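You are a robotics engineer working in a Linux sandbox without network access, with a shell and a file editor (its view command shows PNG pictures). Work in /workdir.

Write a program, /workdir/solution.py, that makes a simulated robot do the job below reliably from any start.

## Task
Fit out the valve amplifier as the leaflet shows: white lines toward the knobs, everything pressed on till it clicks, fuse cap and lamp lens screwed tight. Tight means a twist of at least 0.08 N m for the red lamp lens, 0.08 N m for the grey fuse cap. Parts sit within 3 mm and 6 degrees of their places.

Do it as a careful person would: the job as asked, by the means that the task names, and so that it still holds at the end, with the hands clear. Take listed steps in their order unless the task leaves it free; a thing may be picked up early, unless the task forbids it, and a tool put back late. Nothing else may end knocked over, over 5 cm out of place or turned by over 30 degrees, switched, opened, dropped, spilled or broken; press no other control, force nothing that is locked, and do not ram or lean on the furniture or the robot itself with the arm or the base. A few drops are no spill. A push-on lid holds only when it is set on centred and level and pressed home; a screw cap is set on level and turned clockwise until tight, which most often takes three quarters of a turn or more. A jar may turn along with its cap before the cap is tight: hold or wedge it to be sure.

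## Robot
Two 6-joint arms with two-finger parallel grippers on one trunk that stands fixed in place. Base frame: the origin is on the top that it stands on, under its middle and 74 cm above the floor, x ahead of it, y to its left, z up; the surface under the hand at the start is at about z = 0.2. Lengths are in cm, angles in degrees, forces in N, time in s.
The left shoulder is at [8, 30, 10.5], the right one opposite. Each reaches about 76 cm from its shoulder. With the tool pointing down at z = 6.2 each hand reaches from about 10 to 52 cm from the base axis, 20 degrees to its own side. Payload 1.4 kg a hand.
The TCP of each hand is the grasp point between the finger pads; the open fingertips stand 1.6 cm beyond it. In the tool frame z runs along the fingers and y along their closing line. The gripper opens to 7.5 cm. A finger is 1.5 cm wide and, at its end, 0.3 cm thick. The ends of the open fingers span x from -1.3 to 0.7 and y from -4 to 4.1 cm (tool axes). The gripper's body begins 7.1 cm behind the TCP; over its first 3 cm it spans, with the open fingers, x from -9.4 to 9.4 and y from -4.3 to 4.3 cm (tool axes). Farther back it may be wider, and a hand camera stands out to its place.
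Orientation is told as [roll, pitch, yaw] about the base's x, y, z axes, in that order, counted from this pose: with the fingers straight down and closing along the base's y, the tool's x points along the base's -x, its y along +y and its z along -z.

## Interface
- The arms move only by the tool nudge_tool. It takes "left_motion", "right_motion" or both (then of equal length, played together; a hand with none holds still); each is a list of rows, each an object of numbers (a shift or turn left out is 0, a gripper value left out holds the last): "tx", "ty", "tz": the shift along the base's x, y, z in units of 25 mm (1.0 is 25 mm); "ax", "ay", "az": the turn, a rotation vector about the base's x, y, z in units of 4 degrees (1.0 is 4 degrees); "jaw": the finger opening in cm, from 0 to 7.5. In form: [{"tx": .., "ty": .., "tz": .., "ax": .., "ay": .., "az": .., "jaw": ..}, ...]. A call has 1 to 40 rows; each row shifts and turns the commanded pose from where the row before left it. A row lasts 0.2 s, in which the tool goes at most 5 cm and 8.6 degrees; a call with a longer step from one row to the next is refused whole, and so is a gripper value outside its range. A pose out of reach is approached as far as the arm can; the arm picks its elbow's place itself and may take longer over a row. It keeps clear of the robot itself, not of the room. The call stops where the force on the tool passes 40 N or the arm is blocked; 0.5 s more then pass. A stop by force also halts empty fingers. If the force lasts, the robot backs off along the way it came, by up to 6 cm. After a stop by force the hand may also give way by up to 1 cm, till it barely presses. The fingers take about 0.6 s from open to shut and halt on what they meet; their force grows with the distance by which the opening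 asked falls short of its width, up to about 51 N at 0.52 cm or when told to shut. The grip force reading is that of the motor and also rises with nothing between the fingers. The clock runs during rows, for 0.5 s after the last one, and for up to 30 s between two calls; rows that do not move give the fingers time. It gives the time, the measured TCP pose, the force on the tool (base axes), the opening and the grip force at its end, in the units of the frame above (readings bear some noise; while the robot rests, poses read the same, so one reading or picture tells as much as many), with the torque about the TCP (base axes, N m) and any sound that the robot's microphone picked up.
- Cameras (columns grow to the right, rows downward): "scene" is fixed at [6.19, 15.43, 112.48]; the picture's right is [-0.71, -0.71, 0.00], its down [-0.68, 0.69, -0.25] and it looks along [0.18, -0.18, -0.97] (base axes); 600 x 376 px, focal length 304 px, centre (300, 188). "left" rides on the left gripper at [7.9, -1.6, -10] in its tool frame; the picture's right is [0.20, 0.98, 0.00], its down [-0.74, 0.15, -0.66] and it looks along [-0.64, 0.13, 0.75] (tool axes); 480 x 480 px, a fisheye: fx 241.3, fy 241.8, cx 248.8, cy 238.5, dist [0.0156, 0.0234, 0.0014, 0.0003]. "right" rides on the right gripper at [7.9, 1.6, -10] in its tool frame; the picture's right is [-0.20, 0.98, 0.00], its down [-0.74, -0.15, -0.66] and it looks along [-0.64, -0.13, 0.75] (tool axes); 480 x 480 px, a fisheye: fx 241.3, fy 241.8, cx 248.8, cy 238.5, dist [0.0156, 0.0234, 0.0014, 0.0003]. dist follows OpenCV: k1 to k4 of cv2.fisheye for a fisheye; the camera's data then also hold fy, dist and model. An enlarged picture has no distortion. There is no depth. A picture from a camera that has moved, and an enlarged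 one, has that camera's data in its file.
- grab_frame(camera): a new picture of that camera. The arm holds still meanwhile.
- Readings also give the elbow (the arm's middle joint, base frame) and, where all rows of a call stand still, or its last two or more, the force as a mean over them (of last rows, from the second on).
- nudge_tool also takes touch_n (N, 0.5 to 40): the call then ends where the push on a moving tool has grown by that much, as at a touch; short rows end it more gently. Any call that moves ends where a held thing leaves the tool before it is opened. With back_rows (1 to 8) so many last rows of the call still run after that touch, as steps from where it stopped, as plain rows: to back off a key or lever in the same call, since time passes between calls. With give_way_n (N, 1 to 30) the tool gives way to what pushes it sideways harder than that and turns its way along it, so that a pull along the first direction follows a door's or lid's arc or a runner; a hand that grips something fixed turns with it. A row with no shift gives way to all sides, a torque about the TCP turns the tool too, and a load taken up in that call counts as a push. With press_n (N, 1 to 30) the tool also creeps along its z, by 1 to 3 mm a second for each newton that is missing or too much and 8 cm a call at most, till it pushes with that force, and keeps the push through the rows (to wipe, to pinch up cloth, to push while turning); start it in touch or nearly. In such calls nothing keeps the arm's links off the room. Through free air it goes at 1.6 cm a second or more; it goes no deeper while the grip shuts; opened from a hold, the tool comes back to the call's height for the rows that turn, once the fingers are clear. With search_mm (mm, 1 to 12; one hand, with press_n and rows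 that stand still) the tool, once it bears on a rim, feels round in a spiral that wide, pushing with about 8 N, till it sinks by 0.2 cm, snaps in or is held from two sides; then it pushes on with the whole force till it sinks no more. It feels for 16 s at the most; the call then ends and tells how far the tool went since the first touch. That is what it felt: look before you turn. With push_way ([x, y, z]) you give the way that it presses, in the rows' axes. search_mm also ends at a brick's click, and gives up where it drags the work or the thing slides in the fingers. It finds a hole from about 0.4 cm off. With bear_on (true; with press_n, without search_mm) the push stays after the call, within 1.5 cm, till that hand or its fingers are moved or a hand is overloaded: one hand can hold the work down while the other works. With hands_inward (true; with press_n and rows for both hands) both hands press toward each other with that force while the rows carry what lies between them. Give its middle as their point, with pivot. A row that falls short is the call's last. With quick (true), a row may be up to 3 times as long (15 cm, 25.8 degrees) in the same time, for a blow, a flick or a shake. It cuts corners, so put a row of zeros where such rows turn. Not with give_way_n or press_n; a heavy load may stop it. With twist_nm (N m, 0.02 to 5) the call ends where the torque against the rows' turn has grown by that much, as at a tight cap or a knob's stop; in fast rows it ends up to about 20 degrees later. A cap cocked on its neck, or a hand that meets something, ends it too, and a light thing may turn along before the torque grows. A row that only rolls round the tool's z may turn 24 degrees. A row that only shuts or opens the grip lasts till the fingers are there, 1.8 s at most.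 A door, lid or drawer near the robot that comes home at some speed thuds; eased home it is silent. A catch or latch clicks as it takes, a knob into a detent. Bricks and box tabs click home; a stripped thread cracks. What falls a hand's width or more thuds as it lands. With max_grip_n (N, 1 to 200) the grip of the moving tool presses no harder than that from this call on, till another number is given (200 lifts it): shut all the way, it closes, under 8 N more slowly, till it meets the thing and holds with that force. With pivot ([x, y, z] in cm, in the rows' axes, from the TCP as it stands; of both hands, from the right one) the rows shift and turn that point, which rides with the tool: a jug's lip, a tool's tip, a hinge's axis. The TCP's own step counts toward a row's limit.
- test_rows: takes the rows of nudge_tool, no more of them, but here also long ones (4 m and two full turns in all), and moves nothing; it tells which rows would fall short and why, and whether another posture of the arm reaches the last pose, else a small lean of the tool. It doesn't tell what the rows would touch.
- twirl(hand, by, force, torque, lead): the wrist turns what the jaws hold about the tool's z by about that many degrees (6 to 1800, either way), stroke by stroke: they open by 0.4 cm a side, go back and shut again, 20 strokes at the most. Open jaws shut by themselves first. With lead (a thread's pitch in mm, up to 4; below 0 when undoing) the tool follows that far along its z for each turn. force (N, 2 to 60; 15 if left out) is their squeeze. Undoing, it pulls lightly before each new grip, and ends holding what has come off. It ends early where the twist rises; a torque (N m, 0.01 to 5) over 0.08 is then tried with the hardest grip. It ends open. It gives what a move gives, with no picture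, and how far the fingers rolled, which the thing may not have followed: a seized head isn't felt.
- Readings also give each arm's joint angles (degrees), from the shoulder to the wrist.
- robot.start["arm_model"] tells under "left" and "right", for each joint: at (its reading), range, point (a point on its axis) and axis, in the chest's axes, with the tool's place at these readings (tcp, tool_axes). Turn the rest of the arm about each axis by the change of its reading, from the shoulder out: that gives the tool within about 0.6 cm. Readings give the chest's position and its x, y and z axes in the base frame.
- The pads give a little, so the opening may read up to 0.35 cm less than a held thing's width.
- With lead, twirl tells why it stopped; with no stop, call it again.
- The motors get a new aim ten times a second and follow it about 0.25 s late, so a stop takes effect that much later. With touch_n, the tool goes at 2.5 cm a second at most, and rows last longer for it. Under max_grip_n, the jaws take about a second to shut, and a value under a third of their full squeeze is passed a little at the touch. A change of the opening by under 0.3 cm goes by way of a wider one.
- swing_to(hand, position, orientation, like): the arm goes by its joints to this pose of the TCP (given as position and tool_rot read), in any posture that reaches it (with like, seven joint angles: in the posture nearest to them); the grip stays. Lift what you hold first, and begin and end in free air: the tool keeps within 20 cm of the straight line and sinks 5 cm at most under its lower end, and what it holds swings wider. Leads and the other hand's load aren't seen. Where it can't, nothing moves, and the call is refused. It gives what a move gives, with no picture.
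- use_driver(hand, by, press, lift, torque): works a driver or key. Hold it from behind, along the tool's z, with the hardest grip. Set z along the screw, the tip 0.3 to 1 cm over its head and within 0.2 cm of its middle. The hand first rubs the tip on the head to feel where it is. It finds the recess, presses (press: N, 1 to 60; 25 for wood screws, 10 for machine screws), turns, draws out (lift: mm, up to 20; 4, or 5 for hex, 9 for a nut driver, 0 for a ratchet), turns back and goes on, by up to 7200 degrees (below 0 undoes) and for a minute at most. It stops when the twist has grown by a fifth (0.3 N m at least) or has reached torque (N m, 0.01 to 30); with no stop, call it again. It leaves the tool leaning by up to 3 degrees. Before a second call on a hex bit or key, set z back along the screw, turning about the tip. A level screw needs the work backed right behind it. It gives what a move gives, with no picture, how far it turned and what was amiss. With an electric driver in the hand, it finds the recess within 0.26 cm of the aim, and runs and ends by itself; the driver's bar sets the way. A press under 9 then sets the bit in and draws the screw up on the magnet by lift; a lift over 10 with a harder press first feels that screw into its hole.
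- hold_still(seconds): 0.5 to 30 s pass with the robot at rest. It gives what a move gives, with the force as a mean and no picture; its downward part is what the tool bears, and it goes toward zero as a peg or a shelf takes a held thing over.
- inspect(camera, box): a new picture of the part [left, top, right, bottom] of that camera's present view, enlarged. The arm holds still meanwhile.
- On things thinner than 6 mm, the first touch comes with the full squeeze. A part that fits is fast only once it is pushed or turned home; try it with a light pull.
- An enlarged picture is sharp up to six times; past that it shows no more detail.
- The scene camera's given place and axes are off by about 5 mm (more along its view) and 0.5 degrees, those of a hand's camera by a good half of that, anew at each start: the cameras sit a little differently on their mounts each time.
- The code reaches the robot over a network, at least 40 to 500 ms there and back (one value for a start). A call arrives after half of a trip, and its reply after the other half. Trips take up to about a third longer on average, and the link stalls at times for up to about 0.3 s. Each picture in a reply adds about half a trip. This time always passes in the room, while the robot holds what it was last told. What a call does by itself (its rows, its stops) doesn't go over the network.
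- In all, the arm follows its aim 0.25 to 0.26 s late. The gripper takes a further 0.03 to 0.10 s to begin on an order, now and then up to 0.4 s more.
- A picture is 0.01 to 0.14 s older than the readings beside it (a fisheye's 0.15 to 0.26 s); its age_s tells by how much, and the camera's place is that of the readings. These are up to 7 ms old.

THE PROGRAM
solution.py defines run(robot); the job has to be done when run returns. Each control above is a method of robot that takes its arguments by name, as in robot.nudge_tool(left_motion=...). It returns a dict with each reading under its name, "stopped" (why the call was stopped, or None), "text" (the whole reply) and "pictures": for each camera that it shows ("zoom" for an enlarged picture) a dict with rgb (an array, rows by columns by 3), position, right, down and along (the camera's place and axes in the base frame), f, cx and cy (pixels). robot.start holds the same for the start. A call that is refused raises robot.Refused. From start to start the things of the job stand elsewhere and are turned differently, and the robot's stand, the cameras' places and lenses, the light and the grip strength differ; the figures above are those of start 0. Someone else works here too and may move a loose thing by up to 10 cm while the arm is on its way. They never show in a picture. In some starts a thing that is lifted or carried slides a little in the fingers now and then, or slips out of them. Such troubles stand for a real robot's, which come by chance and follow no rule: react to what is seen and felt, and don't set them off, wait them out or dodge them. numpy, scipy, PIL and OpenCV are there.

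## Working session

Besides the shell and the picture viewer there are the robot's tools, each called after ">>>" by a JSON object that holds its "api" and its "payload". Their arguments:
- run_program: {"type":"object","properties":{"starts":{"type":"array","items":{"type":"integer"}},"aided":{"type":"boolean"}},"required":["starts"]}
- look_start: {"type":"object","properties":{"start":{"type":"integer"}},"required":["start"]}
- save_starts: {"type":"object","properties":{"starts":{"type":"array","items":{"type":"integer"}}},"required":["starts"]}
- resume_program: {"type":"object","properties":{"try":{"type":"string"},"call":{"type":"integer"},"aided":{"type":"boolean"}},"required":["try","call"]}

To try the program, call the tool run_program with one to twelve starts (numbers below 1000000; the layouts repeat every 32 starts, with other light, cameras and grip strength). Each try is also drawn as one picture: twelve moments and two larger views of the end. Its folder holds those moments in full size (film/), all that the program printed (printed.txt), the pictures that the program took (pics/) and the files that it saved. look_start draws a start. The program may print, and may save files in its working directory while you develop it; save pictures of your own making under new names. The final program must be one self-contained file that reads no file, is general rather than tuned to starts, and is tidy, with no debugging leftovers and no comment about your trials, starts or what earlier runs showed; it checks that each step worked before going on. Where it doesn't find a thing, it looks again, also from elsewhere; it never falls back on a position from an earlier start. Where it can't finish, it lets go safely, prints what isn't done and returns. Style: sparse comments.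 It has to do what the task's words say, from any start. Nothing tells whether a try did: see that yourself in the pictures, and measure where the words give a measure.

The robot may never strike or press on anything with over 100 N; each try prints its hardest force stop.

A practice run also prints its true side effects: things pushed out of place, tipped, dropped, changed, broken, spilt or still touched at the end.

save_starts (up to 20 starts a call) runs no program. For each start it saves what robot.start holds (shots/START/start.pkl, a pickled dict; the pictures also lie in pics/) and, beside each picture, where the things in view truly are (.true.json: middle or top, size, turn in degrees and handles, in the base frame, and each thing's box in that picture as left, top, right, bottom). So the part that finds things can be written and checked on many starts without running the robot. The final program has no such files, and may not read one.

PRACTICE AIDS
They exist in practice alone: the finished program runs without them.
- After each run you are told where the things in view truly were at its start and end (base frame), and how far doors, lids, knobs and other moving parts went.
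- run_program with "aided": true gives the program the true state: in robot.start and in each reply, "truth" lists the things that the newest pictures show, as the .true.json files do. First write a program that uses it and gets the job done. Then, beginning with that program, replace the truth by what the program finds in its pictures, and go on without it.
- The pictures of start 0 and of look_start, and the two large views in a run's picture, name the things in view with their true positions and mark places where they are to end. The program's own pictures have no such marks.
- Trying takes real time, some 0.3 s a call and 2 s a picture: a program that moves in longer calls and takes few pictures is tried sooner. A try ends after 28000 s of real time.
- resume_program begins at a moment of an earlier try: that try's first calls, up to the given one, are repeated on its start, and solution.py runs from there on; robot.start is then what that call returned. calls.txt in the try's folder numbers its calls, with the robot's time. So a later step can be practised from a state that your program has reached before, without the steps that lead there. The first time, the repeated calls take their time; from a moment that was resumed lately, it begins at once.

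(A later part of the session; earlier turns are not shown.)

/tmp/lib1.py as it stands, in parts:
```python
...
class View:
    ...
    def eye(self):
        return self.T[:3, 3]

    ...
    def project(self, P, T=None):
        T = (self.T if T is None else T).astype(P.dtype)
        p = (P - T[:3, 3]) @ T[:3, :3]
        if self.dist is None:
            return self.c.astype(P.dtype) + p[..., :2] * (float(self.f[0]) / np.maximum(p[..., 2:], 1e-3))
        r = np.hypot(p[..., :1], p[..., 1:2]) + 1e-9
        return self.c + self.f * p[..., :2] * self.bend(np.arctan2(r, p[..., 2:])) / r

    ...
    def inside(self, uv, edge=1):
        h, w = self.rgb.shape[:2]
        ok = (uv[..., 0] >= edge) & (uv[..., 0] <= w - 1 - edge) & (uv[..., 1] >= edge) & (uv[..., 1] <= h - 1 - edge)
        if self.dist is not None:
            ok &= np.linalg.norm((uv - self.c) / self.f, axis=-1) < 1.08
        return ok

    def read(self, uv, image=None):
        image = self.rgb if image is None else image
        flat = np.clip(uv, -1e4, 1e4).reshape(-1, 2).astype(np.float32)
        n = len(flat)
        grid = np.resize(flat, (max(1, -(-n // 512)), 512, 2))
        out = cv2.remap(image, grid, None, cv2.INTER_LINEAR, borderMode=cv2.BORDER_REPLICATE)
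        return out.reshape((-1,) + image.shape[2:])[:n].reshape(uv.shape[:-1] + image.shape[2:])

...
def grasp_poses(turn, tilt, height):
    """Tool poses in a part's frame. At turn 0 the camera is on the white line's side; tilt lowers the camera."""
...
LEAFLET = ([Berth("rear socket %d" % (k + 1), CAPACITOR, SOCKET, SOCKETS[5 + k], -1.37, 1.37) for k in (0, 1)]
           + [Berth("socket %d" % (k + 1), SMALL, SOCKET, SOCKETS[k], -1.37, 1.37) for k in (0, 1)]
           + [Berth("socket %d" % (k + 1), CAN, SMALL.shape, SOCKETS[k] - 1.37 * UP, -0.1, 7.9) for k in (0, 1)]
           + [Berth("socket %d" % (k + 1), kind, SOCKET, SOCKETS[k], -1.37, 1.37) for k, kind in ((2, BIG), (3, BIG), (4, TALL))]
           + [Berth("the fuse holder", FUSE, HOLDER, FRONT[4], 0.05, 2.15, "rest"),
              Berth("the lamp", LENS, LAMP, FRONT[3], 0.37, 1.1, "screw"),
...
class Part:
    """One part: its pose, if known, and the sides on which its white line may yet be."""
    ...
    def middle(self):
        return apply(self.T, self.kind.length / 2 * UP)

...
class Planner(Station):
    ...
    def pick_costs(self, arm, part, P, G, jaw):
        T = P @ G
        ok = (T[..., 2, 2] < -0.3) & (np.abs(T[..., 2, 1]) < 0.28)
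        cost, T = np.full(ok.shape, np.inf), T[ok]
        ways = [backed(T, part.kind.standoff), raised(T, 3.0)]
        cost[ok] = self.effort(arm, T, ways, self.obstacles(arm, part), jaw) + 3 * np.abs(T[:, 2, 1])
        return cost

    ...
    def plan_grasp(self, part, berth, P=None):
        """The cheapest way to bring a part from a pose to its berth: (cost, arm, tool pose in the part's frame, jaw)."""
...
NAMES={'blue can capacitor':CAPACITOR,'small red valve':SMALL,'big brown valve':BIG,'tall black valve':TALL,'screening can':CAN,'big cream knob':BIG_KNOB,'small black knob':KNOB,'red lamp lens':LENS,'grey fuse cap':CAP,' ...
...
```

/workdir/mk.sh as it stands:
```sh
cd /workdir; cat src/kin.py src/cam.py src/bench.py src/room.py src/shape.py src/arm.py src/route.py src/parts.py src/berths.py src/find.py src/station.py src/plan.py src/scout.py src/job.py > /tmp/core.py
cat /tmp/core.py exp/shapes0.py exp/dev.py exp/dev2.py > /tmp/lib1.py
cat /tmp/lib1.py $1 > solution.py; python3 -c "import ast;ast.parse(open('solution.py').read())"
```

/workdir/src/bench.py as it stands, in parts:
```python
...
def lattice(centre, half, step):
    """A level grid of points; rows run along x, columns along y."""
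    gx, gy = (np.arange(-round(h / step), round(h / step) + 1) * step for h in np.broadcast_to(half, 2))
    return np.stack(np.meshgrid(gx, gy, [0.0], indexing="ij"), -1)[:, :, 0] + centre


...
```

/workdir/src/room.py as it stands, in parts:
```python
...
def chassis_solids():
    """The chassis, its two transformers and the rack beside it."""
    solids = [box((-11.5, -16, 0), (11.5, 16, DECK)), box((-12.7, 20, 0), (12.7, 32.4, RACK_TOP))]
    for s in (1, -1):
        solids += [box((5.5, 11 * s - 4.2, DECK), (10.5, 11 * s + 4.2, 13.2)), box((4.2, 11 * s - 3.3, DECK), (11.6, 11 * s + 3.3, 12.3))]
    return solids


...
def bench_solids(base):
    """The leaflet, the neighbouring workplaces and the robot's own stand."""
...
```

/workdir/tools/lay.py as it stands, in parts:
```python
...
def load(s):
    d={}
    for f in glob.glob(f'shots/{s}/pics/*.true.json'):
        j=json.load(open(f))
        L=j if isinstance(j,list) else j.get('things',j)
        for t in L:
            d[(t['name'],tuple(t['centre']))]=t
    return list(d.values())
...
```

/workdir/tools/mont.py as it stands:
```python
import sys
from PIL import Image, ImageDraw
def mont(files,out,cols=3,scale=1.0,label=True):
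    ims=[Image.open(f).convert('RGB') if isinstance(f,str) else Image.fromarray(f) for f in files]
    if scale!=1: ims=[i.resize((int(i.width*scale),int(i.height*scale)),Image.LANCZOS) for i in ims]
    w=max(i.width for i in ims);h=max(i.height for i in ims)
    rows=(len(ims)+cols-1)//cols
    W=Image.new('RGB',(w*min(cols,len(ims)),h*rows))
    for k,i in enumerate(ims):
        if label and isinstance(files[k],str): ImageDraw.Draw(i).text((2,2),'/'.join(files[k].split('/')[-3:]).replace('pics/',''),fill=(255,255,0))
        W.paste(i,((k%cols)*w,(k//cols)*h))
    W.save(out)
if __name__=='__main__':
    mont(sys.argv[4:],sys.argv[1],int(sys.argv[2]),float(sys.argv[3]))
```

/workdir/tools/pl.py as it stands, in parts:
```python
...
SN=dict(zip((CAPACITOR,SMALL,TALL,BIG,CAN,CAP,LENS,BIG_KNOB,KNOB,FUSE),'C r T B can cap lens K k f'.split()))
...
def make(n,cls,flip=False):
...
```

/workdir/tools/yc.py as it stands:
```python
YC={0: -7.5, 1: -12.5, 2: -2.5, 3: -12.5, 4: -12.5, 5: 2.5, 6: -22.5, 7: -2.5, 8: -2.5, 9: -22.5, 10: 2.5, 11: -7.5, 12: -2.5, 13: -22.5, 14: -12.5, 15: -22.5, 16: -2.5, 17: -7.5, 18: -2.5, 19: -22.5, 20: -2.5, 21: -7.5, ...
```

```bash
cd /workdir && cat exp/e8.py exp/r12.py exp/dev.py exp/dev2.py exp/shapes0.py tools/lg.sh tools/yc.py
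```

```text
HOLE=Shape([(0,.16,.6)],[],[(-2,-1,.01)])
SOCKET=Cluster([(Shape([(-1.5,1.65,.4),(-.12,1.65,.7),(0,1.53,.7),(0,.43,1)],[(.7,-1.5,1.65,-.12,1.65)],[(-1.5,-.12,1.65),(-.2,0,1.53)]),np.zeros(3))]+[(HOLE,.875*spin(2,22.5+45*k)[:,0]) for k in range(8)])
SHAFT=Shape([(.2,.3,1),(1.33,.3,1),(1.5,.13,1)],[(1,.2,.3,1.33,.3)],[(0,1.33,.3)])
LAMP=Shape([(0,.75,1),(.92,.75,1),(1.08,.6,1),(1.08,.4,1)],[(1,0,.75,.92,.75)],[(0,.92,.75),(.9,1.08,.6),(1,1.35,.4)])
HOLDER=Shape([(0,.73,1),(2.1,.73,1),(2.2,.65,.4),(2.2,.45,.4),(2.1,.35,1)],[(1,0,.73,2.1,.73)],[(0,2.1,.73)])
FRONT=np.array([(-6.8,y,DECK) for y in (11.8,5.65,0,-6.2,-12.2)])
def vantage(job,arm,place,dist,want=None,weight=3.0,hide=None,N=20000):
    rng=job.rng
    d=unit(rng.normal(size=(N*14,3)));d=d[(d@arm.mount[:3,2]>.73)&(d[:,0]>-.33)];N=len(d)
    to=unit(rng.normal(size=(N,3)));to[:,2]=abs(to[:,2]);far=dist*rng.uniform(.9,2.4,N)
    def fr(z):
        x=unit(np.cross(z,rng.normal(size=(N,3))));return np.stack([x,np.cross(z,x),z],-1)
    R=fr(-to)@fr(d).transpose(0,2,1);eye=place+to*far[:,None]
    T=np.zeros((N,4,4));T[:,3,3]=1;T[:,:3,:3]=R;T[:,:3,3]=eye-R@arm.mount[:3,3]
    q,m=arm.joints_for(T)
    cost=weight*want(to)+far/dist+np.linalg.norm((q-arm.q)*EFFORT,axis=1)/100+100*(m<5)
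    order=np.argsort(cost)[:2000];order=order[cost[order]<50]
    for s in hide or []:
        for o in ((0,0,0),(0,0,1.5)):
            if len(order): order=order[~s.hides(eye[order],place+o)]
    for k in range(0,len(order),100):
        i=order[k:k+100];ok=job.room(arm,q[i])>3
        if ok.any(): i=i[ok][0];return q[i],cost[i],to[i],far[i]
def plan(job,part,goal,lift,hands=('left','right'),tilts=np.arange(0,61,5),like=20):
    k,P=part[:2];set_loose(job,part);best=None
    tu,ti,he=[a.ravel() for a in np.meshgrid(np.arange(-180,180,10.),tilts,k.grips[:1])];G=grasp_poses(tu,ti,he)
    for h in hands:
        arm=job.arms[h];jaw=min(7.5,2*k.radius+2.4);other=job.arms['left' if h=='right' else 'right'];sv=other.q;other.q=RAISED+[SIDE[other.hand]*75,0,0,0,0,0]
        def ev(T,up,**kw):
            q,m=arm.joints_for(T);m=np.minimum(m,arm.joints_for(pose(p=(0,0,up))@T)[1]);c=np.full(len(q),1e3);ok=m>3
            r=job.room(arm,q[ok],jaw=jaw,load=np.zeros((0,4)));c[ok]=np.where(r>0.05,abs(ti[ok]-like)/20+np.maximum(0,20-m[ok])/10+np.abs(q[ok,4])/40+np.abs(q[ok,5])/200+np.maximum(0,1-r),1e3);return c
        a=ev(P@G,3);b=ev(goal@G,lift);other.q=sv
        if k.keyed: c=a+b+1e3*(abs(tu)>60);i=j=c.argmin();c=c[i]
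        else: c=a[:,None]+b[None]+1e3*(ti[:,None]!=ti[None]);i,j=np.unravel_index(c.argmin(),c.shape);c=c[i,j]
        if best is None or c<best[0]: best=(c,arm,G[i],goal@G[j]@inv(G[i]),jaw,tu[i],ti[i])
    log('plan',k.name,best[0],best[1].hand,best[5:])
    if best[0]>900: raise KeyError
    return best[1:5]
def home(arm,T,point,slack):
    n=DEV['n'];w=arm.home_in(T,point,slack);log('  home',DEV['n']-n,'%.1f'%w,difference(T@pose(p=point),arm.tool@pose(p=point)))
def register(v,shape,place,extra):
    keep=v.screens;v.screens=keep+extra;v.doubt=.001;T0=pose(p=place)
    T,sh,_=align(shape,[v],T0,near(T0,.15,.01),(.6,.3,.1),.1);v.screens=keep;v.doubt=.01
    v.T=pose(p=place-T[:3,3])@v.T;return T[:3,3]-place,round(sh,2)
class X: pass
def state(x,tag):
    r=x.arm.reply;h=x.arm.hand;d=difference(x.goal,x.arm.tool@x.held)
    log(' ',tag,d,'F',r[h+'_ft_force'],r[h+'_moment'][2],'gap',x.arm.gap);x.job.rec.append((tag,h,x.arm.aim.copy(),x.arm.q.copy(),r[h+'_ft_force'],r[h+'_moment']));return d
def measure(x,tag,own=True,side=True,adopt=True,loose=(.3,3)):
    arm,k,job=x.arm,x.k,x.job;P=arm.tool@x.held;V=[];tl=arm.tool
    pad=apply(inv(x.held),PAD);base=near(P@pose(p=pad),*loose)
    kn=lambda T:base(T@pose(p=pad))
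    sc=arm.fingers()+job.loose[1:]*0+chassis_solids()[2:]
    if own: V.append(arm.look(apply(P,(0,0,min(k.length,8)*.35-.5)),min(k.length,8)*.3+2.2))
    if side and x.side: V.append(x.other.look(apply(P,(0,0,k.length*.3)),k.length*.35+2.5))
    t=tr(job,k,x.goal);raw=[]
    for v,n in zip(V,['own']*own+['side']):
        v.screens=sc;raw.append(pack(v));o=register(v,x.shape,x.place,k.solids(P))
        T,sh,_=align(k.shape,[v],P,kn,(.8,.3,.1),.1);a=white_line(k,[v],T) if k.keyed else None
        log('   ',n,'target',*o,'part',difference(x.goal,T@pose(spin(2,a or 0))),'%.2f'%sh,a is not None)
    T,sh,_=align(k.shape,V,P,kn,(.8,.3,.1),.1);a=white_line(k,V,T) if k.keyed else None;T=T@pose(spin(2,a or 0))
    log('  ',tag,'BOTH',difference(x.goal,T),'%.2f'%sh,'vs belief',difference(P,T))
    for v,n in zip(V,'ab'): cv2.imwrite('m%03d%s.png'%(DEV['n'],n),draw(v,k.shape,T)[...,::-1])
    job.data.append((k.name,tag,raw,P,T,tl,arm.gap,arm.hand,x.place,t));pickle.dump((job.data,job.rec),open('data.pkl','wb'))
    if adopt: x.held=inv(tl)@T
def fetch(job,part,goal,entry,shape,place,**kw):
    k,P=part[:2];x=X();x.job,x.k,x.part,x.shape,x.place,x.entry=job,k,part,shape,place,entry
    arm,G,goal,jaw=plan(job,part,goal,entry+1,**kw);x.arm,x.goal=arm,goal;x.other=[a for a in job.arms.values() if a is not arm][0]
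    if abs(x.other.q[0]-SIDE[x.other.hand]*75)>5: job.park(x.other)
    set_loose(job);T=P@G
    pre=T@pose(p=(0,0,-(k.length-k.grips[0]+2.5)))
    if arm.joints_for(pre)[1]<1: pre=up(T,3)
    job.go(arm,arm.joints_for(pre)[0],jaw);arm.glide(T);home(arm,T,PAD,(.1,.15,1.5,2))
    arm.wait(4,0,max_grip_n=200);T2=arm.tool
    c=apply(inv(T2)@P,(0,0,k.grips[0]));x.held=inv(inv(P)@T2@pose(p=(0,c[1],0)))
    arm.glide(up(T2,3),.7);set_loose(job,part)
    arm.load=np.c_[apply(x.held,k.balls[:,:3]),k.balls[:,3]]
    job.go(arm,arm.joints_for(up(goal,entry+1.5)@inv(x.held))[0]);home(arm,up(goal,entry+.7)@inv(x.held),x.held[:3,3],(.2,.25,2,2))
    e=unit(((arm.tool@arm.mount)[:3,3]-place)*[1,1,0]);tip=goal[:3,3]+[0,0,entry]
    o=vantage(job,x.other,tip,22,lambda d:abs(unit(d*[1,1,0])@e)**2*2+abs(d[:,2]-.5),hide=arm.fingers()+[box((-10,-5,-22),(11,5,-6),arm.tool)]+[s for s in job.fixed+job.loose if s.distance(tip[None])[0]>.6])
    log(' side',o);x.side=o is not None
    if x.side: job.go(x.other,o[0]);x.other.wait()
    return x
def line_up(x,off=(0,0,0),yaw=0,h=.45):
    home(x.arm,pose(p=off)@up(x.goal,x.entry+h)@pose(spin(2,yaw))@inv(x.held),x.held[:3,3],(.05,.2,1.5,1.3))
def peck(x,depth=.3):
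    arm=x.arm;J=jacobian(arm.hand,arm.q+arm.offset,x.held[:3,3]);dz=(arm.tool@x.held)[2,3]-(x.goal[2,3]+x.entry-depth)
    dq=-dz/J[2,1];e=np.eye(6)[1];a=arm.aim*(1-e)+e*(arm.q+arm.stick[1])
    arm.follow([a+e*dq*f for f in np.linspace(0,1,int(dz/.12)+2)]);return state(x,'peck')
def press(x,forces):
    arm=x.arm
    for F in forces:
        P=arm.tool@x.held;z=max(P[2,3]-x.goal[2,3]-.3,-.5)
        q=arm.joints_for(up(x.goal,z)@inv(x.held))[0]+(arm.stick[1]-arm.stick[0])/2
        arm.follow(np.linspace(arm.aim,q+arm.yielding(x.held[:3,3],np.array([0,0,-F])),4)[1:]);state(x,'press%d'%F)
        if 'snap' in arm.reply['text']: return True
def relax(x):
    arm=x.arm;arm.follow(np.linspace(arm.aim,arm.q+(arm.stick[1]-arm.stick[0])/2,4)[1:]);state(x,'relax')
def leave(x):
    arm,k=x.arm,x.k;arm.wait(3,arm.gap+1.5);arm.load=np.zeros((0,4))
    T=arm.tool@pose(p=(0,0,-(k.length-k.grips[0]+2)))
    arm.glide(T if arm.joints_for(T)[1]>0 else up(arm.tool,2));arm.wait()
    arm.look(apply(x.goal,(0,0,k.length*.4)),k.length*.3+2);T=tr(x.job,k,x.goal);x.part[1]=x.goal if T is None else T;set_loose(x.job)
def start(robot):
    job=begin(robot);job.rec=[];return job
def loose_ones(job,k): return [p for p in job.parts if p[0] is k and p[2].get('tilt',0)<8 and p[1][2,3]<3]

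def get(job,k,*a,**kw):
    for part in loose_ones(job,k):
        try: x=fetch(job,part,*a,**kw);measure(x,'hover');return x
        except KeyError: pass
def sweep(arm,q,F=0,**kw):
    return arm.follow([t+np.degrees(jacobian(arm.hand,u,PAD)[2]*-F/100)/STIFFNESS for t,u in zip(arm.lead(q),q[1:])],**kw)
def screw(x):
    arm,job,k=x.arm,x.job,x.k;T0=arm.tool;G=inv(x.held);tilt=math.degrees(math.acos(-T0[2,2]))
    a0=math.degrees(math.atan2(-T0[1,0],-T0[0,0]))-180
    A=a0+np.arange(-90,91,5.)
    def way(z): return arm.joints_for(pose(p=x.goal[:3,3]+[0,0,z])@grasp_poses(A,tilt,k.grips[0]+0*A))
    q,m=way(0);arm.load=np.zeros((0,4));job.park(x.other);ok=(m>6)&(job.room(arm,q,jaw=4)>.1);lo=hi=18
    while lo>0 and ok[lo-1]: lo-=1
    while hi<36 and ok[hi+1]: hi+=1
    log('range',tilt,A[lo]-a0,A[hi]-a0);at=18;stops=0;z=0
    for n in range(16):
        q,m=way(z);lim={'twist_nm':.12} if stops<4 else {}
        ok=sweep(arm,q[lo:at+1][::-1],2,**lim);state(x,'turned %s'%lim);log('  lag',arm.aim-arm.q,arm.reply[arm.hand+'_moment'],arm.reply[arm.hand+'_grip_force'])
        now=np.abs(q-arm.q).sum(1).argmin();log('  went',(at-now)*5);stops+=(not ok) or stops>=4
        arm.wait(2,arm.gap+1.6)
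        if arm.adrift: arm.anchor()
        if now<hi: sweep(arm,q[now:hi+1])
        at=hi;home(arm,arm.pose_at(q[hi]),PAD,(.12,.15,2,2))
        v=arm.look(x.goal[:3,3]+[0,0,1],2);t=tr(job,k,x.goal);job.data.append((k.name,'stroke',pack(v),t,arm.tool,arm.gap))
        if stops>=6: break
        if t is not None: z=t[2,3]-x.goal[2,3]
        if n<15: arm.wait(4,0,max_grip_n=200)
    pickle.dump((job.data,job.rec),open('data.pkl','wb'));leave(x)
def run(robot):
    n=int(os.getcwd().split('start')[-1])
    if n<32:
        job=start(robot)
        if n==17:
            x=get(job,FUSE,seat(FRONT[4]+[0,0,.05]),2.15,HOLDER,FRONT[4]);line_up(x);peck(x);press(x,(2,3,4,4));relax(x);leave(x)
        k,si,z,e,sh=(CAP,4,1.5,1.75,HOLDER) if n==17 else (LENS,3,.35,1.1,LAMP)
        x=get(job,k,seat(FRONT[si]+[0,0,z]),e,sh,FRONT[si],tilts=np.arange(10,41,5),like=25)
        line_up(x);measure(x,'lined',loose=(.15,1));line_up(x);peck(x,.5);press(x,(2,3,4,4,4,3));relax(x);measure(x,'on',adopt=False);screw(x)
        return
    truth={}
    class S2(Spy):
        def __getattr__(self,k):
            f=Spy.__getattr__(self,k)
            def g(**kw):
                r=f(**kw)
                for t in (r.get('truth') or []) if r['pictures'] else []: truth[(t['name'],)+tuple(np.round(np.array(t['centre'])*2))]=dict(t,n=DEV['n'])
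                return r
            return g
    st=Station(S2(robot));cpu=time.process_time
    st.stand_clear();st.find_chassis();log('chassis',inv(st.arms[0].stand)[:3,3],cpu())
    for arm in st.arms[::-1]:
        st.calibrate(arm);log('cal',len(arm.sights),arm.error,cpu());st.park(arm)
    V=st.survey(work_area(),9);log('survey',len(V),cpu())
    C=work_area();C=C[clearance(C[:,None],np.array([.4]),st.fixed)>0];log('cover',np.bincount(sum(v.sees(C)*1 for v in V)))
    for a in st.arms: a.robot=a.reply=None
    pickle.dump(dict(views=[pack(v) for v in V],truth=list(truth.values()),stand=st.arms[0].stand,errors=[a.error for a in st.arms],scene=pack(st.scene)),open('data.pkl','wb'))


import time, pickle, builtins, os, sys, traceback
np.set_printoptions(precision=2,suppress=True,linewidth=220)
def log(*a):
    with open('log.txt','a') as f: builtins.print('[%d %.0fs p%d]'%(DEV['n'],DEV['clock'],DEV['pics']),*a,file=f)
DEV={'n':0,'clock':0,'pics':0,'truth':{},'t0':time.time()}
class Spy:
    def __init__(self,robot):
        self.r=robot;self.start=robot.start;self.Refused=robot.Refused
        DEV['last']=robot.start.get('truth')
    def __getattr__(self,k):
        def f(**kw):
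            DEV['n']+=1
            try: r=getattr(self.r,k)(**kw)
            except self.Refused as e: log('REFUSED',k,e);raise
            DEV['clock']=r.get('clock',DEV['clock']);DEV['pics']+=len(r['pictures'])
            if r['pictures']: DEV['last']=r.get('truth')
            else:
                x=[l for l in r['text'].split('\n') if not l.startswith(('clock','left_','right_','chest')) and 'joints allow' not in l and 'stops so far' not in l]
                if x or r['stopped']: log('  TEXT',k,r['stopped'],x)
            return r
        return f

NAMES={'blue can capacitor':CAPACITOR,'small red valve':SMALL,'big brown valve':BIG,'tall black valve':TALL,'screening can':CAN,'big cream knob':BIG_KNOB,'small black knob':KNOB,'red lamp lens':LENS,'grey fuse cap':CAP,'white cartridge fuse':FUSE}
def pack(v):
    d=dict(v.__dict__);d['screens']=[(x.T,x.half) for x in v.screens];d['rgb']=cv2.imencode('.png',v.rgb)[1].tobytes();return d
def unpack(d):
    v=View.__new__(View);v.__dict__.update(d);v.screens=[Solid(*x) for x in d.get('screens',[])]
    if isinstance(v.rgb,bytes): v.rgb=cv2.imdecode(np.frombuffer(v.rgb,np.uint8),1)
    return v

def draw(v,sh,T,size=None,spacing=.2):
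    im=cv2.resize(v.rgb,None,fx=2,fy=2,interpolation=cv2.INTER_CUBIC)
    P,N,w=(a[0] for a in sh.outline(T[None,:3,3],T[None,:3,2],v.eye,spacing));P=P[(w>0)&v.sees(P)]
    for p in v.project(P): cv2.circle(im,tuple(np.rint((p*2+.5)*16).astype(int).tolist()),32,(255,0,255),-1,cv2.LINE_AA,4)
    return cv2.resize(im,(size,size*im.shape[0]//im.shape[1]),interpolation=cv2.INTER_AREA) if size else im
for k in (CAPACITOR,SMALL,TALL,BIG,CAN,FUSE,CAP,LENS,BIG_KNOB,KNOB): k.keyed=k.line is not None
sed -n "/${2:-saved cal}/,\$p" runs/$1/log.txt | grep -v "\] go " | sed -E 's/^\[([0-9]+) [0-9]+s p[0-9]+\]/\1/; s/ +/ /g; s/\[ /[/g; s/ \]/]/g; s/np.float64//g; s/([ \[-])0\./\1./g' | cut -c1-${3:-230}
YC={0: -7.5, 1: -12.5, 2: -2.5, 3: -12.5, 4: -12.5, 5: 2.5, 6: -22.5, 7: -2.5, 8: -2.5, 9: -22.5, 10: 2.5, 11: -7.5, 12: -2.5, 13: -22.5, 14: -12.5, 15: -22.5, 16: -2.5, 17: -7.5, 18: -2.5, 19: -22.5, 20: -2.5, 21: -7.5, 22: -32.5, 24: 2.5, 25: -2.5, 26: -12.5, 27: -22.5, 28: -7.5, 29: -2.5, 30: -12.5, 31: -12.5}
```

View /workdir/start0/pics/000_scene.png

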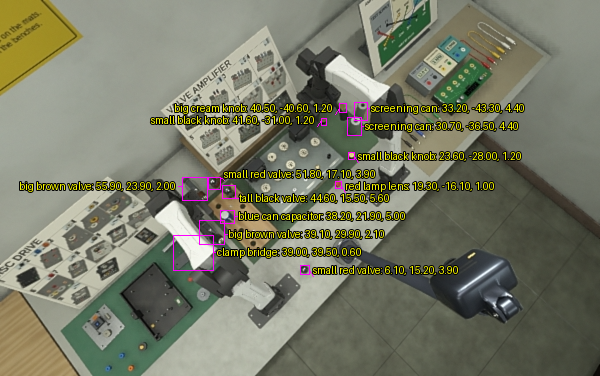

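```bash
cd /workdir && cat tools/det.py tools/sv.py tools/lay.py; sh mk.sh /dev/null; python3 tools/pl.py
```

```text
import sys;sys.path[:0]=['tools']
from sv import *
KINDS=(CAPACITOR,SMALL,TALL,BIG,CAN,CAP,LENS,BIG_KNOB,KNOB);SN=dict(zip(KINDS,'C r T B can cap lens K k'.split()))
ims=[]
def crop(V,k,T,txt):
    c=apply(T,(0,0,k.length/2));L=sorted([v for v in V if v.sees(c[None])[0]],key=lambda v:-v.scale(c))[:2];o=[]
    for v in L:
        e=unit(v.eye-c);g=lattice(0,(k.length/2+1.5)*np.array([1,.8]),(k.length/2+1.5)/40);y=unit(np.cross(T[:3,2],e));im=v.read(v.project(c+g[...,1:2]*y-g[...,:1]*np.cross(e,y))).copy()
        Q,_,w=(a[0] for a in k.sketch.outline(T[None,:3,3],T[None,:3,2],v.eye,.5));Q=Q[w>0];Q=v.eye+(Q-v.eye)*(((c-v.eye)@e)/((Q-v.eye)@e))[:,None]-c;st=(k.length/2+1.5)/40
        for q in Q: im[int(np.clip(round(40-q@np.cross(e,y)/st),0,80)),int(np.clip(round(32+q@y/st),0,64))]=(255,0,255)
        o.append(im)
    o=np.hstack((o+[np.zeros((81,65,3),np.uint8)]*2)[:2]);cv2.putText(o,txt,(0,10),0,.38,(255,255,0));return o
for name,V,P,d in all_sets():
    if sys.argv[1:] and not any(a in name for a in sys.argv[1:]): continue
    yc=YC[int(name.split('start')[1])%32];C=work_area();C=C[(clearance(C[:,None]+[0,0,1.2],np.array([-.5]),chassis_solids()+bench_solids(pose(p=(-35,-yc,0))))>0)]
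    for v in V: v.doubt=.07 if v.eye[2]>60 else .3
    t=time.process_time();kept=propose([(k,False) for k in KINDS]+[(k,True) for k in KINDS[:4]],V,C);t1=time.process_time();F=sorted([(e[0],k,e[1]) for k,T in kept for e in [examine(k,T,V)]],key=lambda f:-f[0]);o=[];A=[]
    mid=lambda k,T:apply(T,(0,0,k.length/2))
    for f in F:
        if not any(overlap(f[1],f[2],g[1],g[2]) for g in A): A.append(f)
    for k in KINDS:
        n=sum(p[0] is k for p in P);s=SN[k]+':'
        for i,(sc,_,X) in enumerate([a for a in A if a[1] is k][:n+1]):
            e=min(np.linalg.norm(mid(k,X)-mid(k,T)) for kk,T,_ in P if kk is k)
            s+=('/' if i==n else '')+('L' if X[2,2]<.8 else '')+'%d'%(sc*100)+('(%.1f)'%e if e<1.5 else 'X' if i<n else '')+' '
            if (i<n)!=(e<1.5) or (i<n and (e>.7 or sc<.13)): ims.append(crop(V,k,X,'%s %s %d %.1f'%(name[-2:],SN[k],sc*100,e)))
        o.append(s)
    print(name,'%.0f+%.0fs'%(t1-t,time.process_time()-t1),''.join(o).replace('(0.','(.'),flush=True)
mont(ims,'/tmp/a.png',7,1.5)
import sys,glob;sys.path[:0]=['/tmp','tools']
from lib1 import *
from mont import mont
from yc import YC
def tpose(t,yc):
    k=NAMES[t['name']];tilt=t.get('tilt') or 0
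    R=spin(2,t['yaw']-90) if tilt<30 else spin(2,t['yaw']-90)@spin(1,tilt)
    return k,pose(R,np.array(t['centre'])-[35,yc,0]-R[:,2]*k.length/2),tilt
def load(run,f='data'):
    d=pickle.load(open(run+'/'+f+'.pkl','rb'));n=int(run.split('start')[1]);yc=YC[n%32]
    return [unpack(v) for v in d['views']],[tpose(t,yc) for t in d['truth'] if t['name'] in NAMES],d
def load_old(run):
    d=pickle.load(open(run+'/data2.pkl','rb'));yc=d['yc'];V=[]
    for s in d['survey']:
        v=unpack(s[1]);v.screens=chassis_solids()+bench_solids(pose(p=(-35,-yc,0)));v.doubt=.3 if s[0]=='scene' else .12
        for h in SIDE:
            J=chain(h,s[2][h])[1]-[35,yc,0];v.screens+=[rod(a,b,5) for a,b in zip(J[:2],J[1:])]
        V.append(v)
    return V,[tpose(t,yc) for t in d['truth'] if t['name'] in NAMES],d
def all_sets():
    for r in sorted(glob.glob('runs/015_*/data2.pkl')): yield (r[5:-10],)+load_old(r[:-10])
    for r in ['runs/019_start%d'%n for n in (32,33,34,35)]: yield (r[5:],)+load(r)
    for r in sorted(glob.glob('runs/*/survey.pkl')): yield (r[5:-11],)+load(r[:-11],'survey')
import json,glob,sys
import numpy as np
def load(s):
    d={}
    for f in glob.glob(f'shots/{s}/pics/*.true.json'):
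        j=json.load(open(f))
        L=j if isinstance(j,list) else j.get('things',j)
        for t in L:
            d[(t['name'],tuple(t['centre']))]=t
    return list(d.values())
if __name__=='__main__':
    print(open('shots/0/pics/000_left.true.json').read()[:900])
    short={'blue can capacitor':'C','small red valve':'r','big brown valve':'B','tall black valve':'T','screening can':'can','big cream knob':'K','small black knob':'k','red lamp lens':'lens','grey fuse cap':'cap'}
    for s in range(32):
        if s==23: continue
        L=load(s)
        fu=[t for t in L if 'cartridge' in t['name']]
        yc=fu[0]['centre'][1]-23 if fu else None
        print(s,yc,' '.join(f"{short[t['name']]}({t['centre'][0]:.0f},{t['centre'][1]:.0f}{',L%.0f'%t.get('yaw',0) if t.get('tilt',0)>30 else ''})" for t in sorted(L,key=lambda t:t['name']) if t['name'] in short))
0 -7.5 1s C(17,40)8.0 r(17,25)9.1 BL4(4,37)inf BL2(21,31)inf [r125 t40] [r150 t25]
1 -12.5 1s CL-93(11,35)12.9 CL36(23,27)inf rL-75(3,34)18.7 BL91(17,31)13.3 TL-8(-12,37)inf [r135 t40] [r150 t25]
2 -2.5 1s CL-92(-13,40)11.8 r(26,30)7.6 BL-163(15,35)15.3 BL-3(-1,36)inf [r125 t40] [r150 t25] k(14,-12)inf
3 -12.5 1s can(-22,-26)inf BL-94(-22,19)11.5 BL-7(24,33)inf TL7(18,25)inf [r135 t40] [r150 t25]
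4 -12.5 1s C(-22,34)8.8 BL-177(-2,35)inf TL-160(20,34)inf [r135 t40] [r150 t25] k(14,-16)inf
5 2.5 1s CL86(-2,40)inf BL148(16,35)16.4 BL68(9,44)inf TL-138(-8,38)17.2 [r120 t40] [r150 t25]
6 -22.5 1s BL-135(19,32)14.8 TL-1(9,35)inf [r75 t40] [r150 t25] k(-22,-1)inf
7 -2.5 1s C(-17,36)12.3 BL179(7,37)15.2 TL162(-25,16)12.1 [r125 t40] [r150 t25]
8 -2.5 1s r(18,25)4.7 BL75(8,37)inf TL-97(-7,41)14.0 [r125 t40] [r150 t25]
9 -22.5 1s can(-18,-10)inf BL12(3,35)inf BL-92(25,34)inf TL109(-20,1)11.4 [r75 t40] [r150 t25]
10 2.5 1s C(-18,31)inf rL172(-10,36)17.3 BL-148(20,31)14.2 BL20(2,37)inf TL17(-18,22)12.5 [r120 t40] [r150 t25]
11 -7.5 1s C(-14,27)7.5 can(-20,-20)inf BL0(9,35)inf BL-102(-20,36)inf TL38(-26,20)12.4 [r125 t40] [r150 t25]
12 -2.5 1s rL91(7,38)inf BL143(-26,16)16.0 TL-13(19,28)inf [r125 t40] [r150 t25]
13 -22.5 1s rL75(8,37)inf rL111(3,38)inf BL-161(15,37)14.4 BL165(20,26)inf [r75 t40] [r150 t25]
14 -12.5 1s CL-98(-6,39)12.5 rL99(3,41)inf BL138(-17,21)14.9 BL11(12,35)inf TL59(-18,35)14.2 [r135 t40] [r150 t25]
15 -22.5 1s CL-99(-4,38)inf r(23,27)8.5 rL-54(0,35)inf BL-57(-19,20)14.3 BL-152(7,37)inf [r75 t40] [r150 t25]
16 -2.5 1s CL-174(-18,20)12.0 BL-121(18,29)inf BL-13(2,38)inf TL-129(-7,38)16.0 [r125 t40] [r150 t25]
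17 -7.5 1s CL-55(12,38)inf r(-3,38)7.3 BL-42(-22,17)inf [r125 t40] [r150 t25]
18 -2.5 1s CL105(-4,37)inf r(-24,22)5.3 BL29(20,28)inf BL8(6,37)inf TL-101(18,35)inf lens(14,0)inf [r125 t40] [r150 t25]
19 -22.5 1s CL-97(3,38)inf BL-96(-16,16)14.7 BL61(18,28)inf TL98(-19,38)inf [r75 t40] [r150 t25]
20 -2.5 1s C(-13,35)7.1 CL112(-24,15)inf BL51(20,29)inf T(-3,18)9.4 [r125 t40] [r150 t25]
21 -7.5 1s C(27,36)7.9 C(-17,34)9.4 rL177(-20,19)12.2 rL-101(-28,17)inf BL29(18,27)inf TL-76(-20,11)14.0 [r125 t40] [r150 t25]
22 -32.5 1s CL-179(-19,21)inf BL52(16,38)inf TL-46(-17,11)inf [r135 t40] [r140 t25]
24 2.5 1s r(28,35)8.7 BL138(21,33)14.8 [r120 t40] [r150 t25]
25 -2.5 1s C(-20,30)10.8 BL-83(-24,5)13.7 TL-21(19,37)inf [r125 t40] [r150 t25]
26 -12.5 1s rL-73(-25,25)12.3 BL-124(19,34)inf BL-128(16,38)12.8 TL-56(0,37)inf [r135 t40] [r150 t25]
27 -22.5 1s rL74(-5,38)inf BL-25(-22,17)14.6 TL-159(18,32)13.9 [r75 t40] [r150 t25]
28 -7.5 1s CL-179(21,31)inf rL-139(21,40)16.0 BL-3(8,35)inf TL-106(-24,19)15.9 [r125 t40] [r150 t25]
29 -2.5 1s C(-6,35)4.9 BL9(3,35)inf TL-50(23,41)inf [r125 t40] [r150 t25]
30 -12.5 2s C(1,39)9.4 can(-18,-17)6.1 BL73(24,36)inf BL-35(-24,4)14.7 [r135 t40] [r150 t25]
31 -12.5 1s rL0(20,31)inf BL-10(-0,37)inf TL-160(-31,24)16.3 [r135 t40] [r150 t25]
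```

```bash
cd /workdir && ls runs; ls runs/019*; ls shots/0 shots/0/pics; python3 - <<'E'
import sys;sys.path[:0]=['tools']
import lay
for t in lay.load(0): print({k:v for k,v in t.items() if k!='box'})
E
```

```text
003_start0
004_start3
004_start8
005_start40
005_start8
006_start12
007_start10
008_start10
008_start12
008_start17
008_start20
008_start21
008_start28
009_start20
009_start28
010_start17
010_start20
010_start21
011_start21
012_start13
012_start8
013_start8
014_start8
015_start1
015_start13
015_start17
015_start20
016_start17
016_start8
017_start12
017_start17
017_start8
018_start12
018_start17
018_start8
019_start12
019_start17
019_start32
019_start33
019_start34
019_start35
runs/019_start12:
cal.pkl
calls.txt
data.pkl
film
film.png
log.txt
m070a.png
m070b.png
m076a.png
m076b.png
m091a.png
m091b.png
pics
printed.txt
solution.py

runs/019_start17:
cal.pkl
calls.txt
data.pkl
film
film.png
log.txt
m073a.png
m073b.png
m104a.png
m104b.png
m108a.png
m108b.png
m118a.png
m118b.png
pics
printed.txt
solution.py

runs/019_start32:
calls.txt
data.pkl
film
film.png
log.txt
pics
printed.txt
solution.py

runs/019_start33:
calls.txt
data.pkl
film
film.png
log.txt
pics
printed.txt
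solution.py

runs/019_start34:
calls.txt
data.pkl
film
film.png
log.txt
pics
printed.txt
solution.py

runs/019_start35:
calls.txt
data.pkl
film
film.png
log.txt
pics
printed.txt
solution.py
shots/0:
pics
start.pkl

shots/0/pics:
000_left.json
000_left.png
000_left.true.json
000_right.json
000_right.png
000_right.true.json
000_scene.json
000_scene.png
000_scene.true.json
{'name': 'blue can capacitor', 'centre': [38.2, 21.9, 5.0], 'size': [3.5, 3.5, 8.9], 'yaw': -84.0, 'tilt': 0, 'foot_top_z': [0.6, 9.5]}
{'name': 'blue can capacitor', 'centre': [51.7, 32.7, 4.5], 'size': [3.5, 3.5, 8.9], 'yaw': 86.0, 'tilt': 0, 'foot_top_z': [0.0, 8.9]}
{'name': 'small red valve', 'centre': [6.1, 15.2, 3.9], 'size': [3.0, 3.0, 7.8], 'yaw': -58.0, 'tilt': 0, 'foot_top_z': [0.0, 7.8]}
{'name': 'small red valve', 'centre': [51.8, 17.1, 3.9], 'size': [3.0, 3.0, 7.8], 'yaw': 12.0, 'tilt': 0, 'foot_top_z': [0.0, 7.8]}
{'name': 'screening can', 'centre': [30.7, -36.5, 4.4], 'size': [3.8, 3.8, 8.5], 'yaw': -101.0, 'tilt': 0, 'foot_top_z': [0.2, 8.7]}
{'name': 'screening can', 'centre': [33.2, -43.3, 4.4], 'size': [3.8, 3.8, 8.5], 'yaw': 143.0, 'tilt': 0, 'foot_top_z': [0.2, 8.7]}
{'name': 'big brown valve', 'centre': [39.1, 29.9, 2.1], 'size': [4.4, 4.4, 11.6], 'yaw': 94.0, 'tilt': 84, 'foot_top_z': [-0.7, 5.0]}
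{'name': 'big brown valve', 'centre': [55.9, 23.9, 2.0], 'size': [4.4, 4.4, 11.6], 'yaw': 92.0, 'tilt': 84, 'foot_top_z': [-0.9, 4.8]}
{'name': 'tall black valve', 'centre': [44.6, 15.5, 5.6], 'size': [3.3, 3.3, 10.0], 'yaw': -106.0, 'tilt': 0, 'foot_top_z': [0.6, 10.6]}
{'name': 'grey fuse cap', 'centre': [47.2, -32.2, 1.3], 'size': [2.2, 2.2, 2.3], 'yaw': -137.0, 'tilt': 0, 'foot_top_z': [0.2, 2.5]}
{'name': 'red lamp lens', 'centre': [19.3, -16.1, 1.0], 'size': [2.3, 2.3, 1.9], 'yaw': -24.0, 'tilt': 5, 'foot_top_z': [0.0, 2.1]}
{'name': 'big cream knob', 'centre': [40.5, -40.6, 1.2], 'size': [3.2, 3.2, 2.0], 'yaw': 43.0, 'tilt': 0, 'foot_top_z': [0.2, 2.2]}
{'name': 'small black knob', 'centre': [23.6, -28.0, 1.2], 'size': [2.2, 2.2, 2.0], 'yaw': -17.0, 'tilt': 0, 'foot_top_z': [0.2, 2.2]}
{'name': 'small black knob', 'centre': [41.6, -31.0, 1.2], 'size': [2.2, 2.2, 2.0], 'yaw': 4.0, 'tilt': 0, 'foot_top_z': [0.2, 2.2]}
{'name': 'clamp bridge', 'centre': [39.0, 39.5, 0.6], 'size': [15.0, 3.8, 0.8], 'yaw': -93.0, 'tilt': 0, 'foot_top_z': [0.2, 1.0]}
{'name': 'white disc clamp', 'centre': [32.0, 37.0, 1.0], 'size': [3.2, 3.2, 1.7], 'yaw': 90.0, 'tilt': 0, 'foot_top_z': [0.2, 1.9]}
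```

```bash
cd /workdir && python3 - <<'E'
import sys;sys.path[:0]=['tools']
from sv import *
import lay,collections
D=collections.defaultdict(list)
for n in YC:
    for t in lay.load(n):
        if t['name'] not in NAMES: D[t['name']].append((n,np.round(np.array(t['centre'])-[35,YC[n],0],1).tolist(),t['size'],t['yaw']))
for k,v in D.items():
    c=np.array([x[1] for x in v]);print(k,len(v),v[0][2],c.min(0),c.max(0),min(x[3] for x in v),max(x[3] for x in v))
E
python3 - <<'E'
import sys;sys.path[:0]=['/workdir/tools']
import os;os.chdir('/workdir')
from sv import *
V,P,d=load('runs/019_start33')
g=lattice(np.array([0,5,.2]),(40,62),.12)[::-1,::-1]
im=np.zeros(g.shape,np.uint8)
for v in V:
    if v.eye[2]>60:
        uv=v.project(g);ok=v.inside(uv);im[ok]=v.read(uv)[ok]
for s in chassis_solids()+bench_solids(d['stand']):
    a,b=s.low,s.high;cv2.rectangle(im,(int((67-b[1])/.12),int((40-b[0])/.12)),(int((67-a[1])/.12),int((40-a[0])/.12)),(255,0,255))
cv2.imwrite('/tmp/a.png',im[...,::-1])
E
```

```text
Traceback (most recent call last):
  File "<stdin>", line 7, in <module>
KeyError: 'size'
```

View /tmp/a.png

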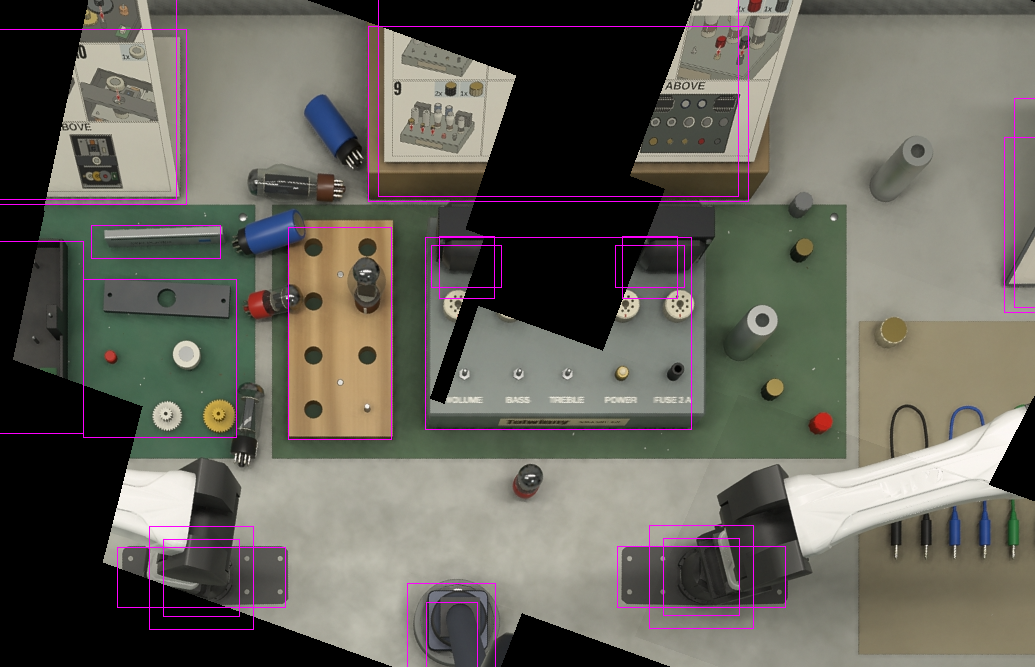

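```bash
cd /workdir && python3 - <<'E'
import sys;sys.path[:0]=['tools']
from sv import *
import lay,collections
D=collections.defaultdict(list)
for n in YC:
    for t in lay.load(n):
        if t['name'] not in NAMES: D[t['name']].append((n,np.round(np.array(t['centre'])-[35,YC[n],0],1).tolist(),t.get('size'),t.get('yaw') or 0))
for n in (32,33,34,35):
    for t in load('runs/019_start%d'%n)[2]['truth']:
        if t['name'] not in NAMES: D[t['name']].append((n,np.round(np.array(t['centre'])-[35,YC[n%32],0],1).tolist(),t.get('size'),t.get('yaw') or 0))
for k,v in D.items():
    c=np.array([x[1] for x in v]);print(k,len(v),v[0][2],c.min(0),c.max(0),min(x[3] for x in v),max(x[3] for x in v))
import pl
turn,tilt,h=np.meshgrid(np.arange(-180,180,10.),np.arange(-130,131,10.),np.linspace(0,1,5),indexing='ij')
for n in YC:
    st=pl.make(n,Planner);o=[]
    for b in LEAFLET:
        L=[(st.plan_grasp(p,b),p) for p in st.parts if p.kind is b.kind and not p.fitted]
        if not L: p=Part(b.kind);st.parts.append(p)
        else:
            (c,arm,G,jaw),p=min(L,key=lambda x:x[0][0]);k=p.kind
            if c==np.inf:
                G=grasp_poses(turn,tilt,2.4+h*(k.length-4) if k.length>4 else k.grips[0]+0*h)
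                C=np.array([st.pick_costs(a,p,p.T,G,2*k.radius+g) for a in st.arms for g in (1.2,)]);i=np.unravel_index(C.argmin(),C.shape)
                o.append('%s%s(%.0f,%.0f) %.1f n%d t%d|'%(pl.SN[k],'' if p.upright else 'L%d'%math.degrees(math.atan2(p.T[1,2],p.T[0,2])),*p.middle[:2],C.min(),np.isfinite(C).sum(),tilt[i[1:]]))
        p.T=b.T;p.fitted=True
    print(n,*o)
E
```

```text
clamp bridge 21 [15.0, 3.8, 0.8] [ 3.  45.8  0.6] [ 4.3 48.4  0.6] -99.0 -89.0
white disc clamp 12 [3.2, 3.2, 1.7] [-3.  44.5  1. ] [-3.  44.5  1. ] 90.0 90.0
black test lead 10 None [-14.9 -42.    0.4] [-14.9 -42.    0.4] 0 0
white gear 1 [3.3, 3.2, 1.4] [-10.   47.    0.9] [-10.   47.    0.9] 90.0 90.0
front bezel 7 [14.0, 1.0, 2.8] [11.  47.   1.6] [11.  47.   1.6] -88.0 -88.0
amplifier chassis 5 [32.0, 23.0, 12.9] [0.  0.  6.6] [0.  0.  6.6] -90.0 -90.0
drive frame 2 [15.0, 21.4, 5.4] [-0.2 66.5  2.9] [-0.2 66.5  2.9] -90.0 -90.0
yellow gear 3 [3.7, 3.5, 1.4] [-10.   40.7   0.9] [-10.   40.7   0.9] 90.0 90.0
blue test lead 2 None [-14.9 -49.    0.4] [-14.9 -49.    0.4] 0 0
green test lead 2 None [-14.9 -56.    0.4] [-14.9 -56.    0.4] 0 0
leaflet 4 [42.0, 19.3, 26.5] [26.6  0.  20.4] [26.6  0.  20.4] -90.0 -90.0
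black spindle hub 2 [2.8, 2.7, 1.3] [-8.5 79.   0.8] [-8.5 79.   0.8] 90.0 90.0
green plug 3 [1.2, 1.2, 5.7] [-24.3 -57.8   0.8] [-24.3 -54.2   0.8] 90.0 90.0
blue plug 4 [1.2, 1.2, 5.7] [-24.3 -50.8   0.8] [-24.3 -47.2   0.8] 90.0 90.0
black plug 6 [1.2, 1.2, 5.7] [-24.3 -43.8   0.8] [-24.3 -40.2   0.8] 90.0 90.0
grey gear 1 [4.3, 4.1, 1.4] [-10.   53.7   0.9] [-10.   53.7   0.9] 90.0 90.0
test supply 1 [8.6, 11.0, 5.6] [-10.  -65.3   3. ] [-10.  -65.3   3. ] -90.0 -90.0
0 BL4(4,37) 1.2 n19 t90| BL2(21,31) 0.1 n44 t110|
1 CL36(23,27) 3.0 n1 t110| TL-8(-12,37) 1.6 n3 t90|
2 BL-3(-1,36) 2.7 n2 t100| k(14,-12) inf n0 t-130|
3 can(-22,-26) 0.5 n231 t0| BL-7(24,33) 0.0 n36 t120| TL7(18,25) inf n0 t-130|
4 BL-177(-2,35) 2.0 n7 t-80| TL-160(20,34) 0.7 n40 t-70| k(14,-16) inf n0 t-130|
5 CL86(-2,40) inf n0 t-130| BL68(9,44) inf n0 t-130|
6 TL-1(9,35) 1.6 n39 t100| k(-22,-1) inf n0 t-130|
7
8 BL75(8,37) 0.5 n63 t100|
9 can(-18,-10) 0.6 n173 t0| BL12(3,35) 2.4 n1 t90| BL-92(25,34) inf n0 t-130|
10 C(-18,31) 0.3 n334 t0| BL20(2,37) 0.8 n24 t90|
11 can(-20,-20) 1.0 n72 t-10| BL0(9,35) 2.3 n4 t100| BL-102(-20,36) 1.4 n14 t60|
12 rL91(7,38) 0.5 n52 t90| TL-13(19,28) 0.5 n26 t110|
13 rL75(8,37) inf n0 t-130| rL111(3,38) 0.6 n19 t-90| BL165(20,26) 1.8 n2 t-60|
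14 rL99(3,41) 1.9 n30 t-90| BL11(12,35) 0.2 n27 t100|
15 CL-99(-4,38) inf n0 t-130| rL-54(0,35) 1.4 n11 t110| BL-152(7,37) 2.2 n8 t-80|
16 BL-121(18,29) 1.1 n19 t-80| BL-13(2,38) 0.9 n25 t90|
17 CL-55(12,38) 1.7 n13 t130| BL-42(-22,17) 0.1 n134 t90|
18 CL105(-4,37) 1.6 n50 t90| BL29(20,28) 0.4 n11 t110| BL8(6,37) 1.0 n19 t120| TL-101(18,35) 1.7 n36 t70| lens(14,0) inf n0 t-130|
19 CL-97(3,38) 1.4 n35 t90| BL61(18,28) 2.3 n6 t100| TL98(-19,38) 0.3 n94 t-90|
20 CL112(-24,15) 0.6 n20 t110| BL51(20,29) 0.8 n18 t100|
21 rL-101(-28,17) 2.2 n4 t-90| BL29(18,27) 1.1 n9 t110|
22 CL-179(-19,21) 0.3 n132 t-90| BL52(16,38) 0.5 n35 t120| TL-46(-17,11) 0.7 n108 t110|
24
25 TL-21(19,37) 0.7 n39 t110|
26 BL-124(19,34) inf n0 t-130| TL-56(0,37) 0.8 n17 t110|
27 rL74(-5,38) 1.8 n32 t-90|
28 CL-179(21,31) 0.4 n51 t-70| BL-3(8,35) 2.3 n4 t100|
29 BL9(3,35) inf n0 t-130| TL-50(23,41) 2.2 n4 t110|
30 BL73(24,36) 1.6 n12 t-110|
31 rL0(20,31) 0.7 n26 t110| BL-10(-0,37) 0.9 n26 t90|
```

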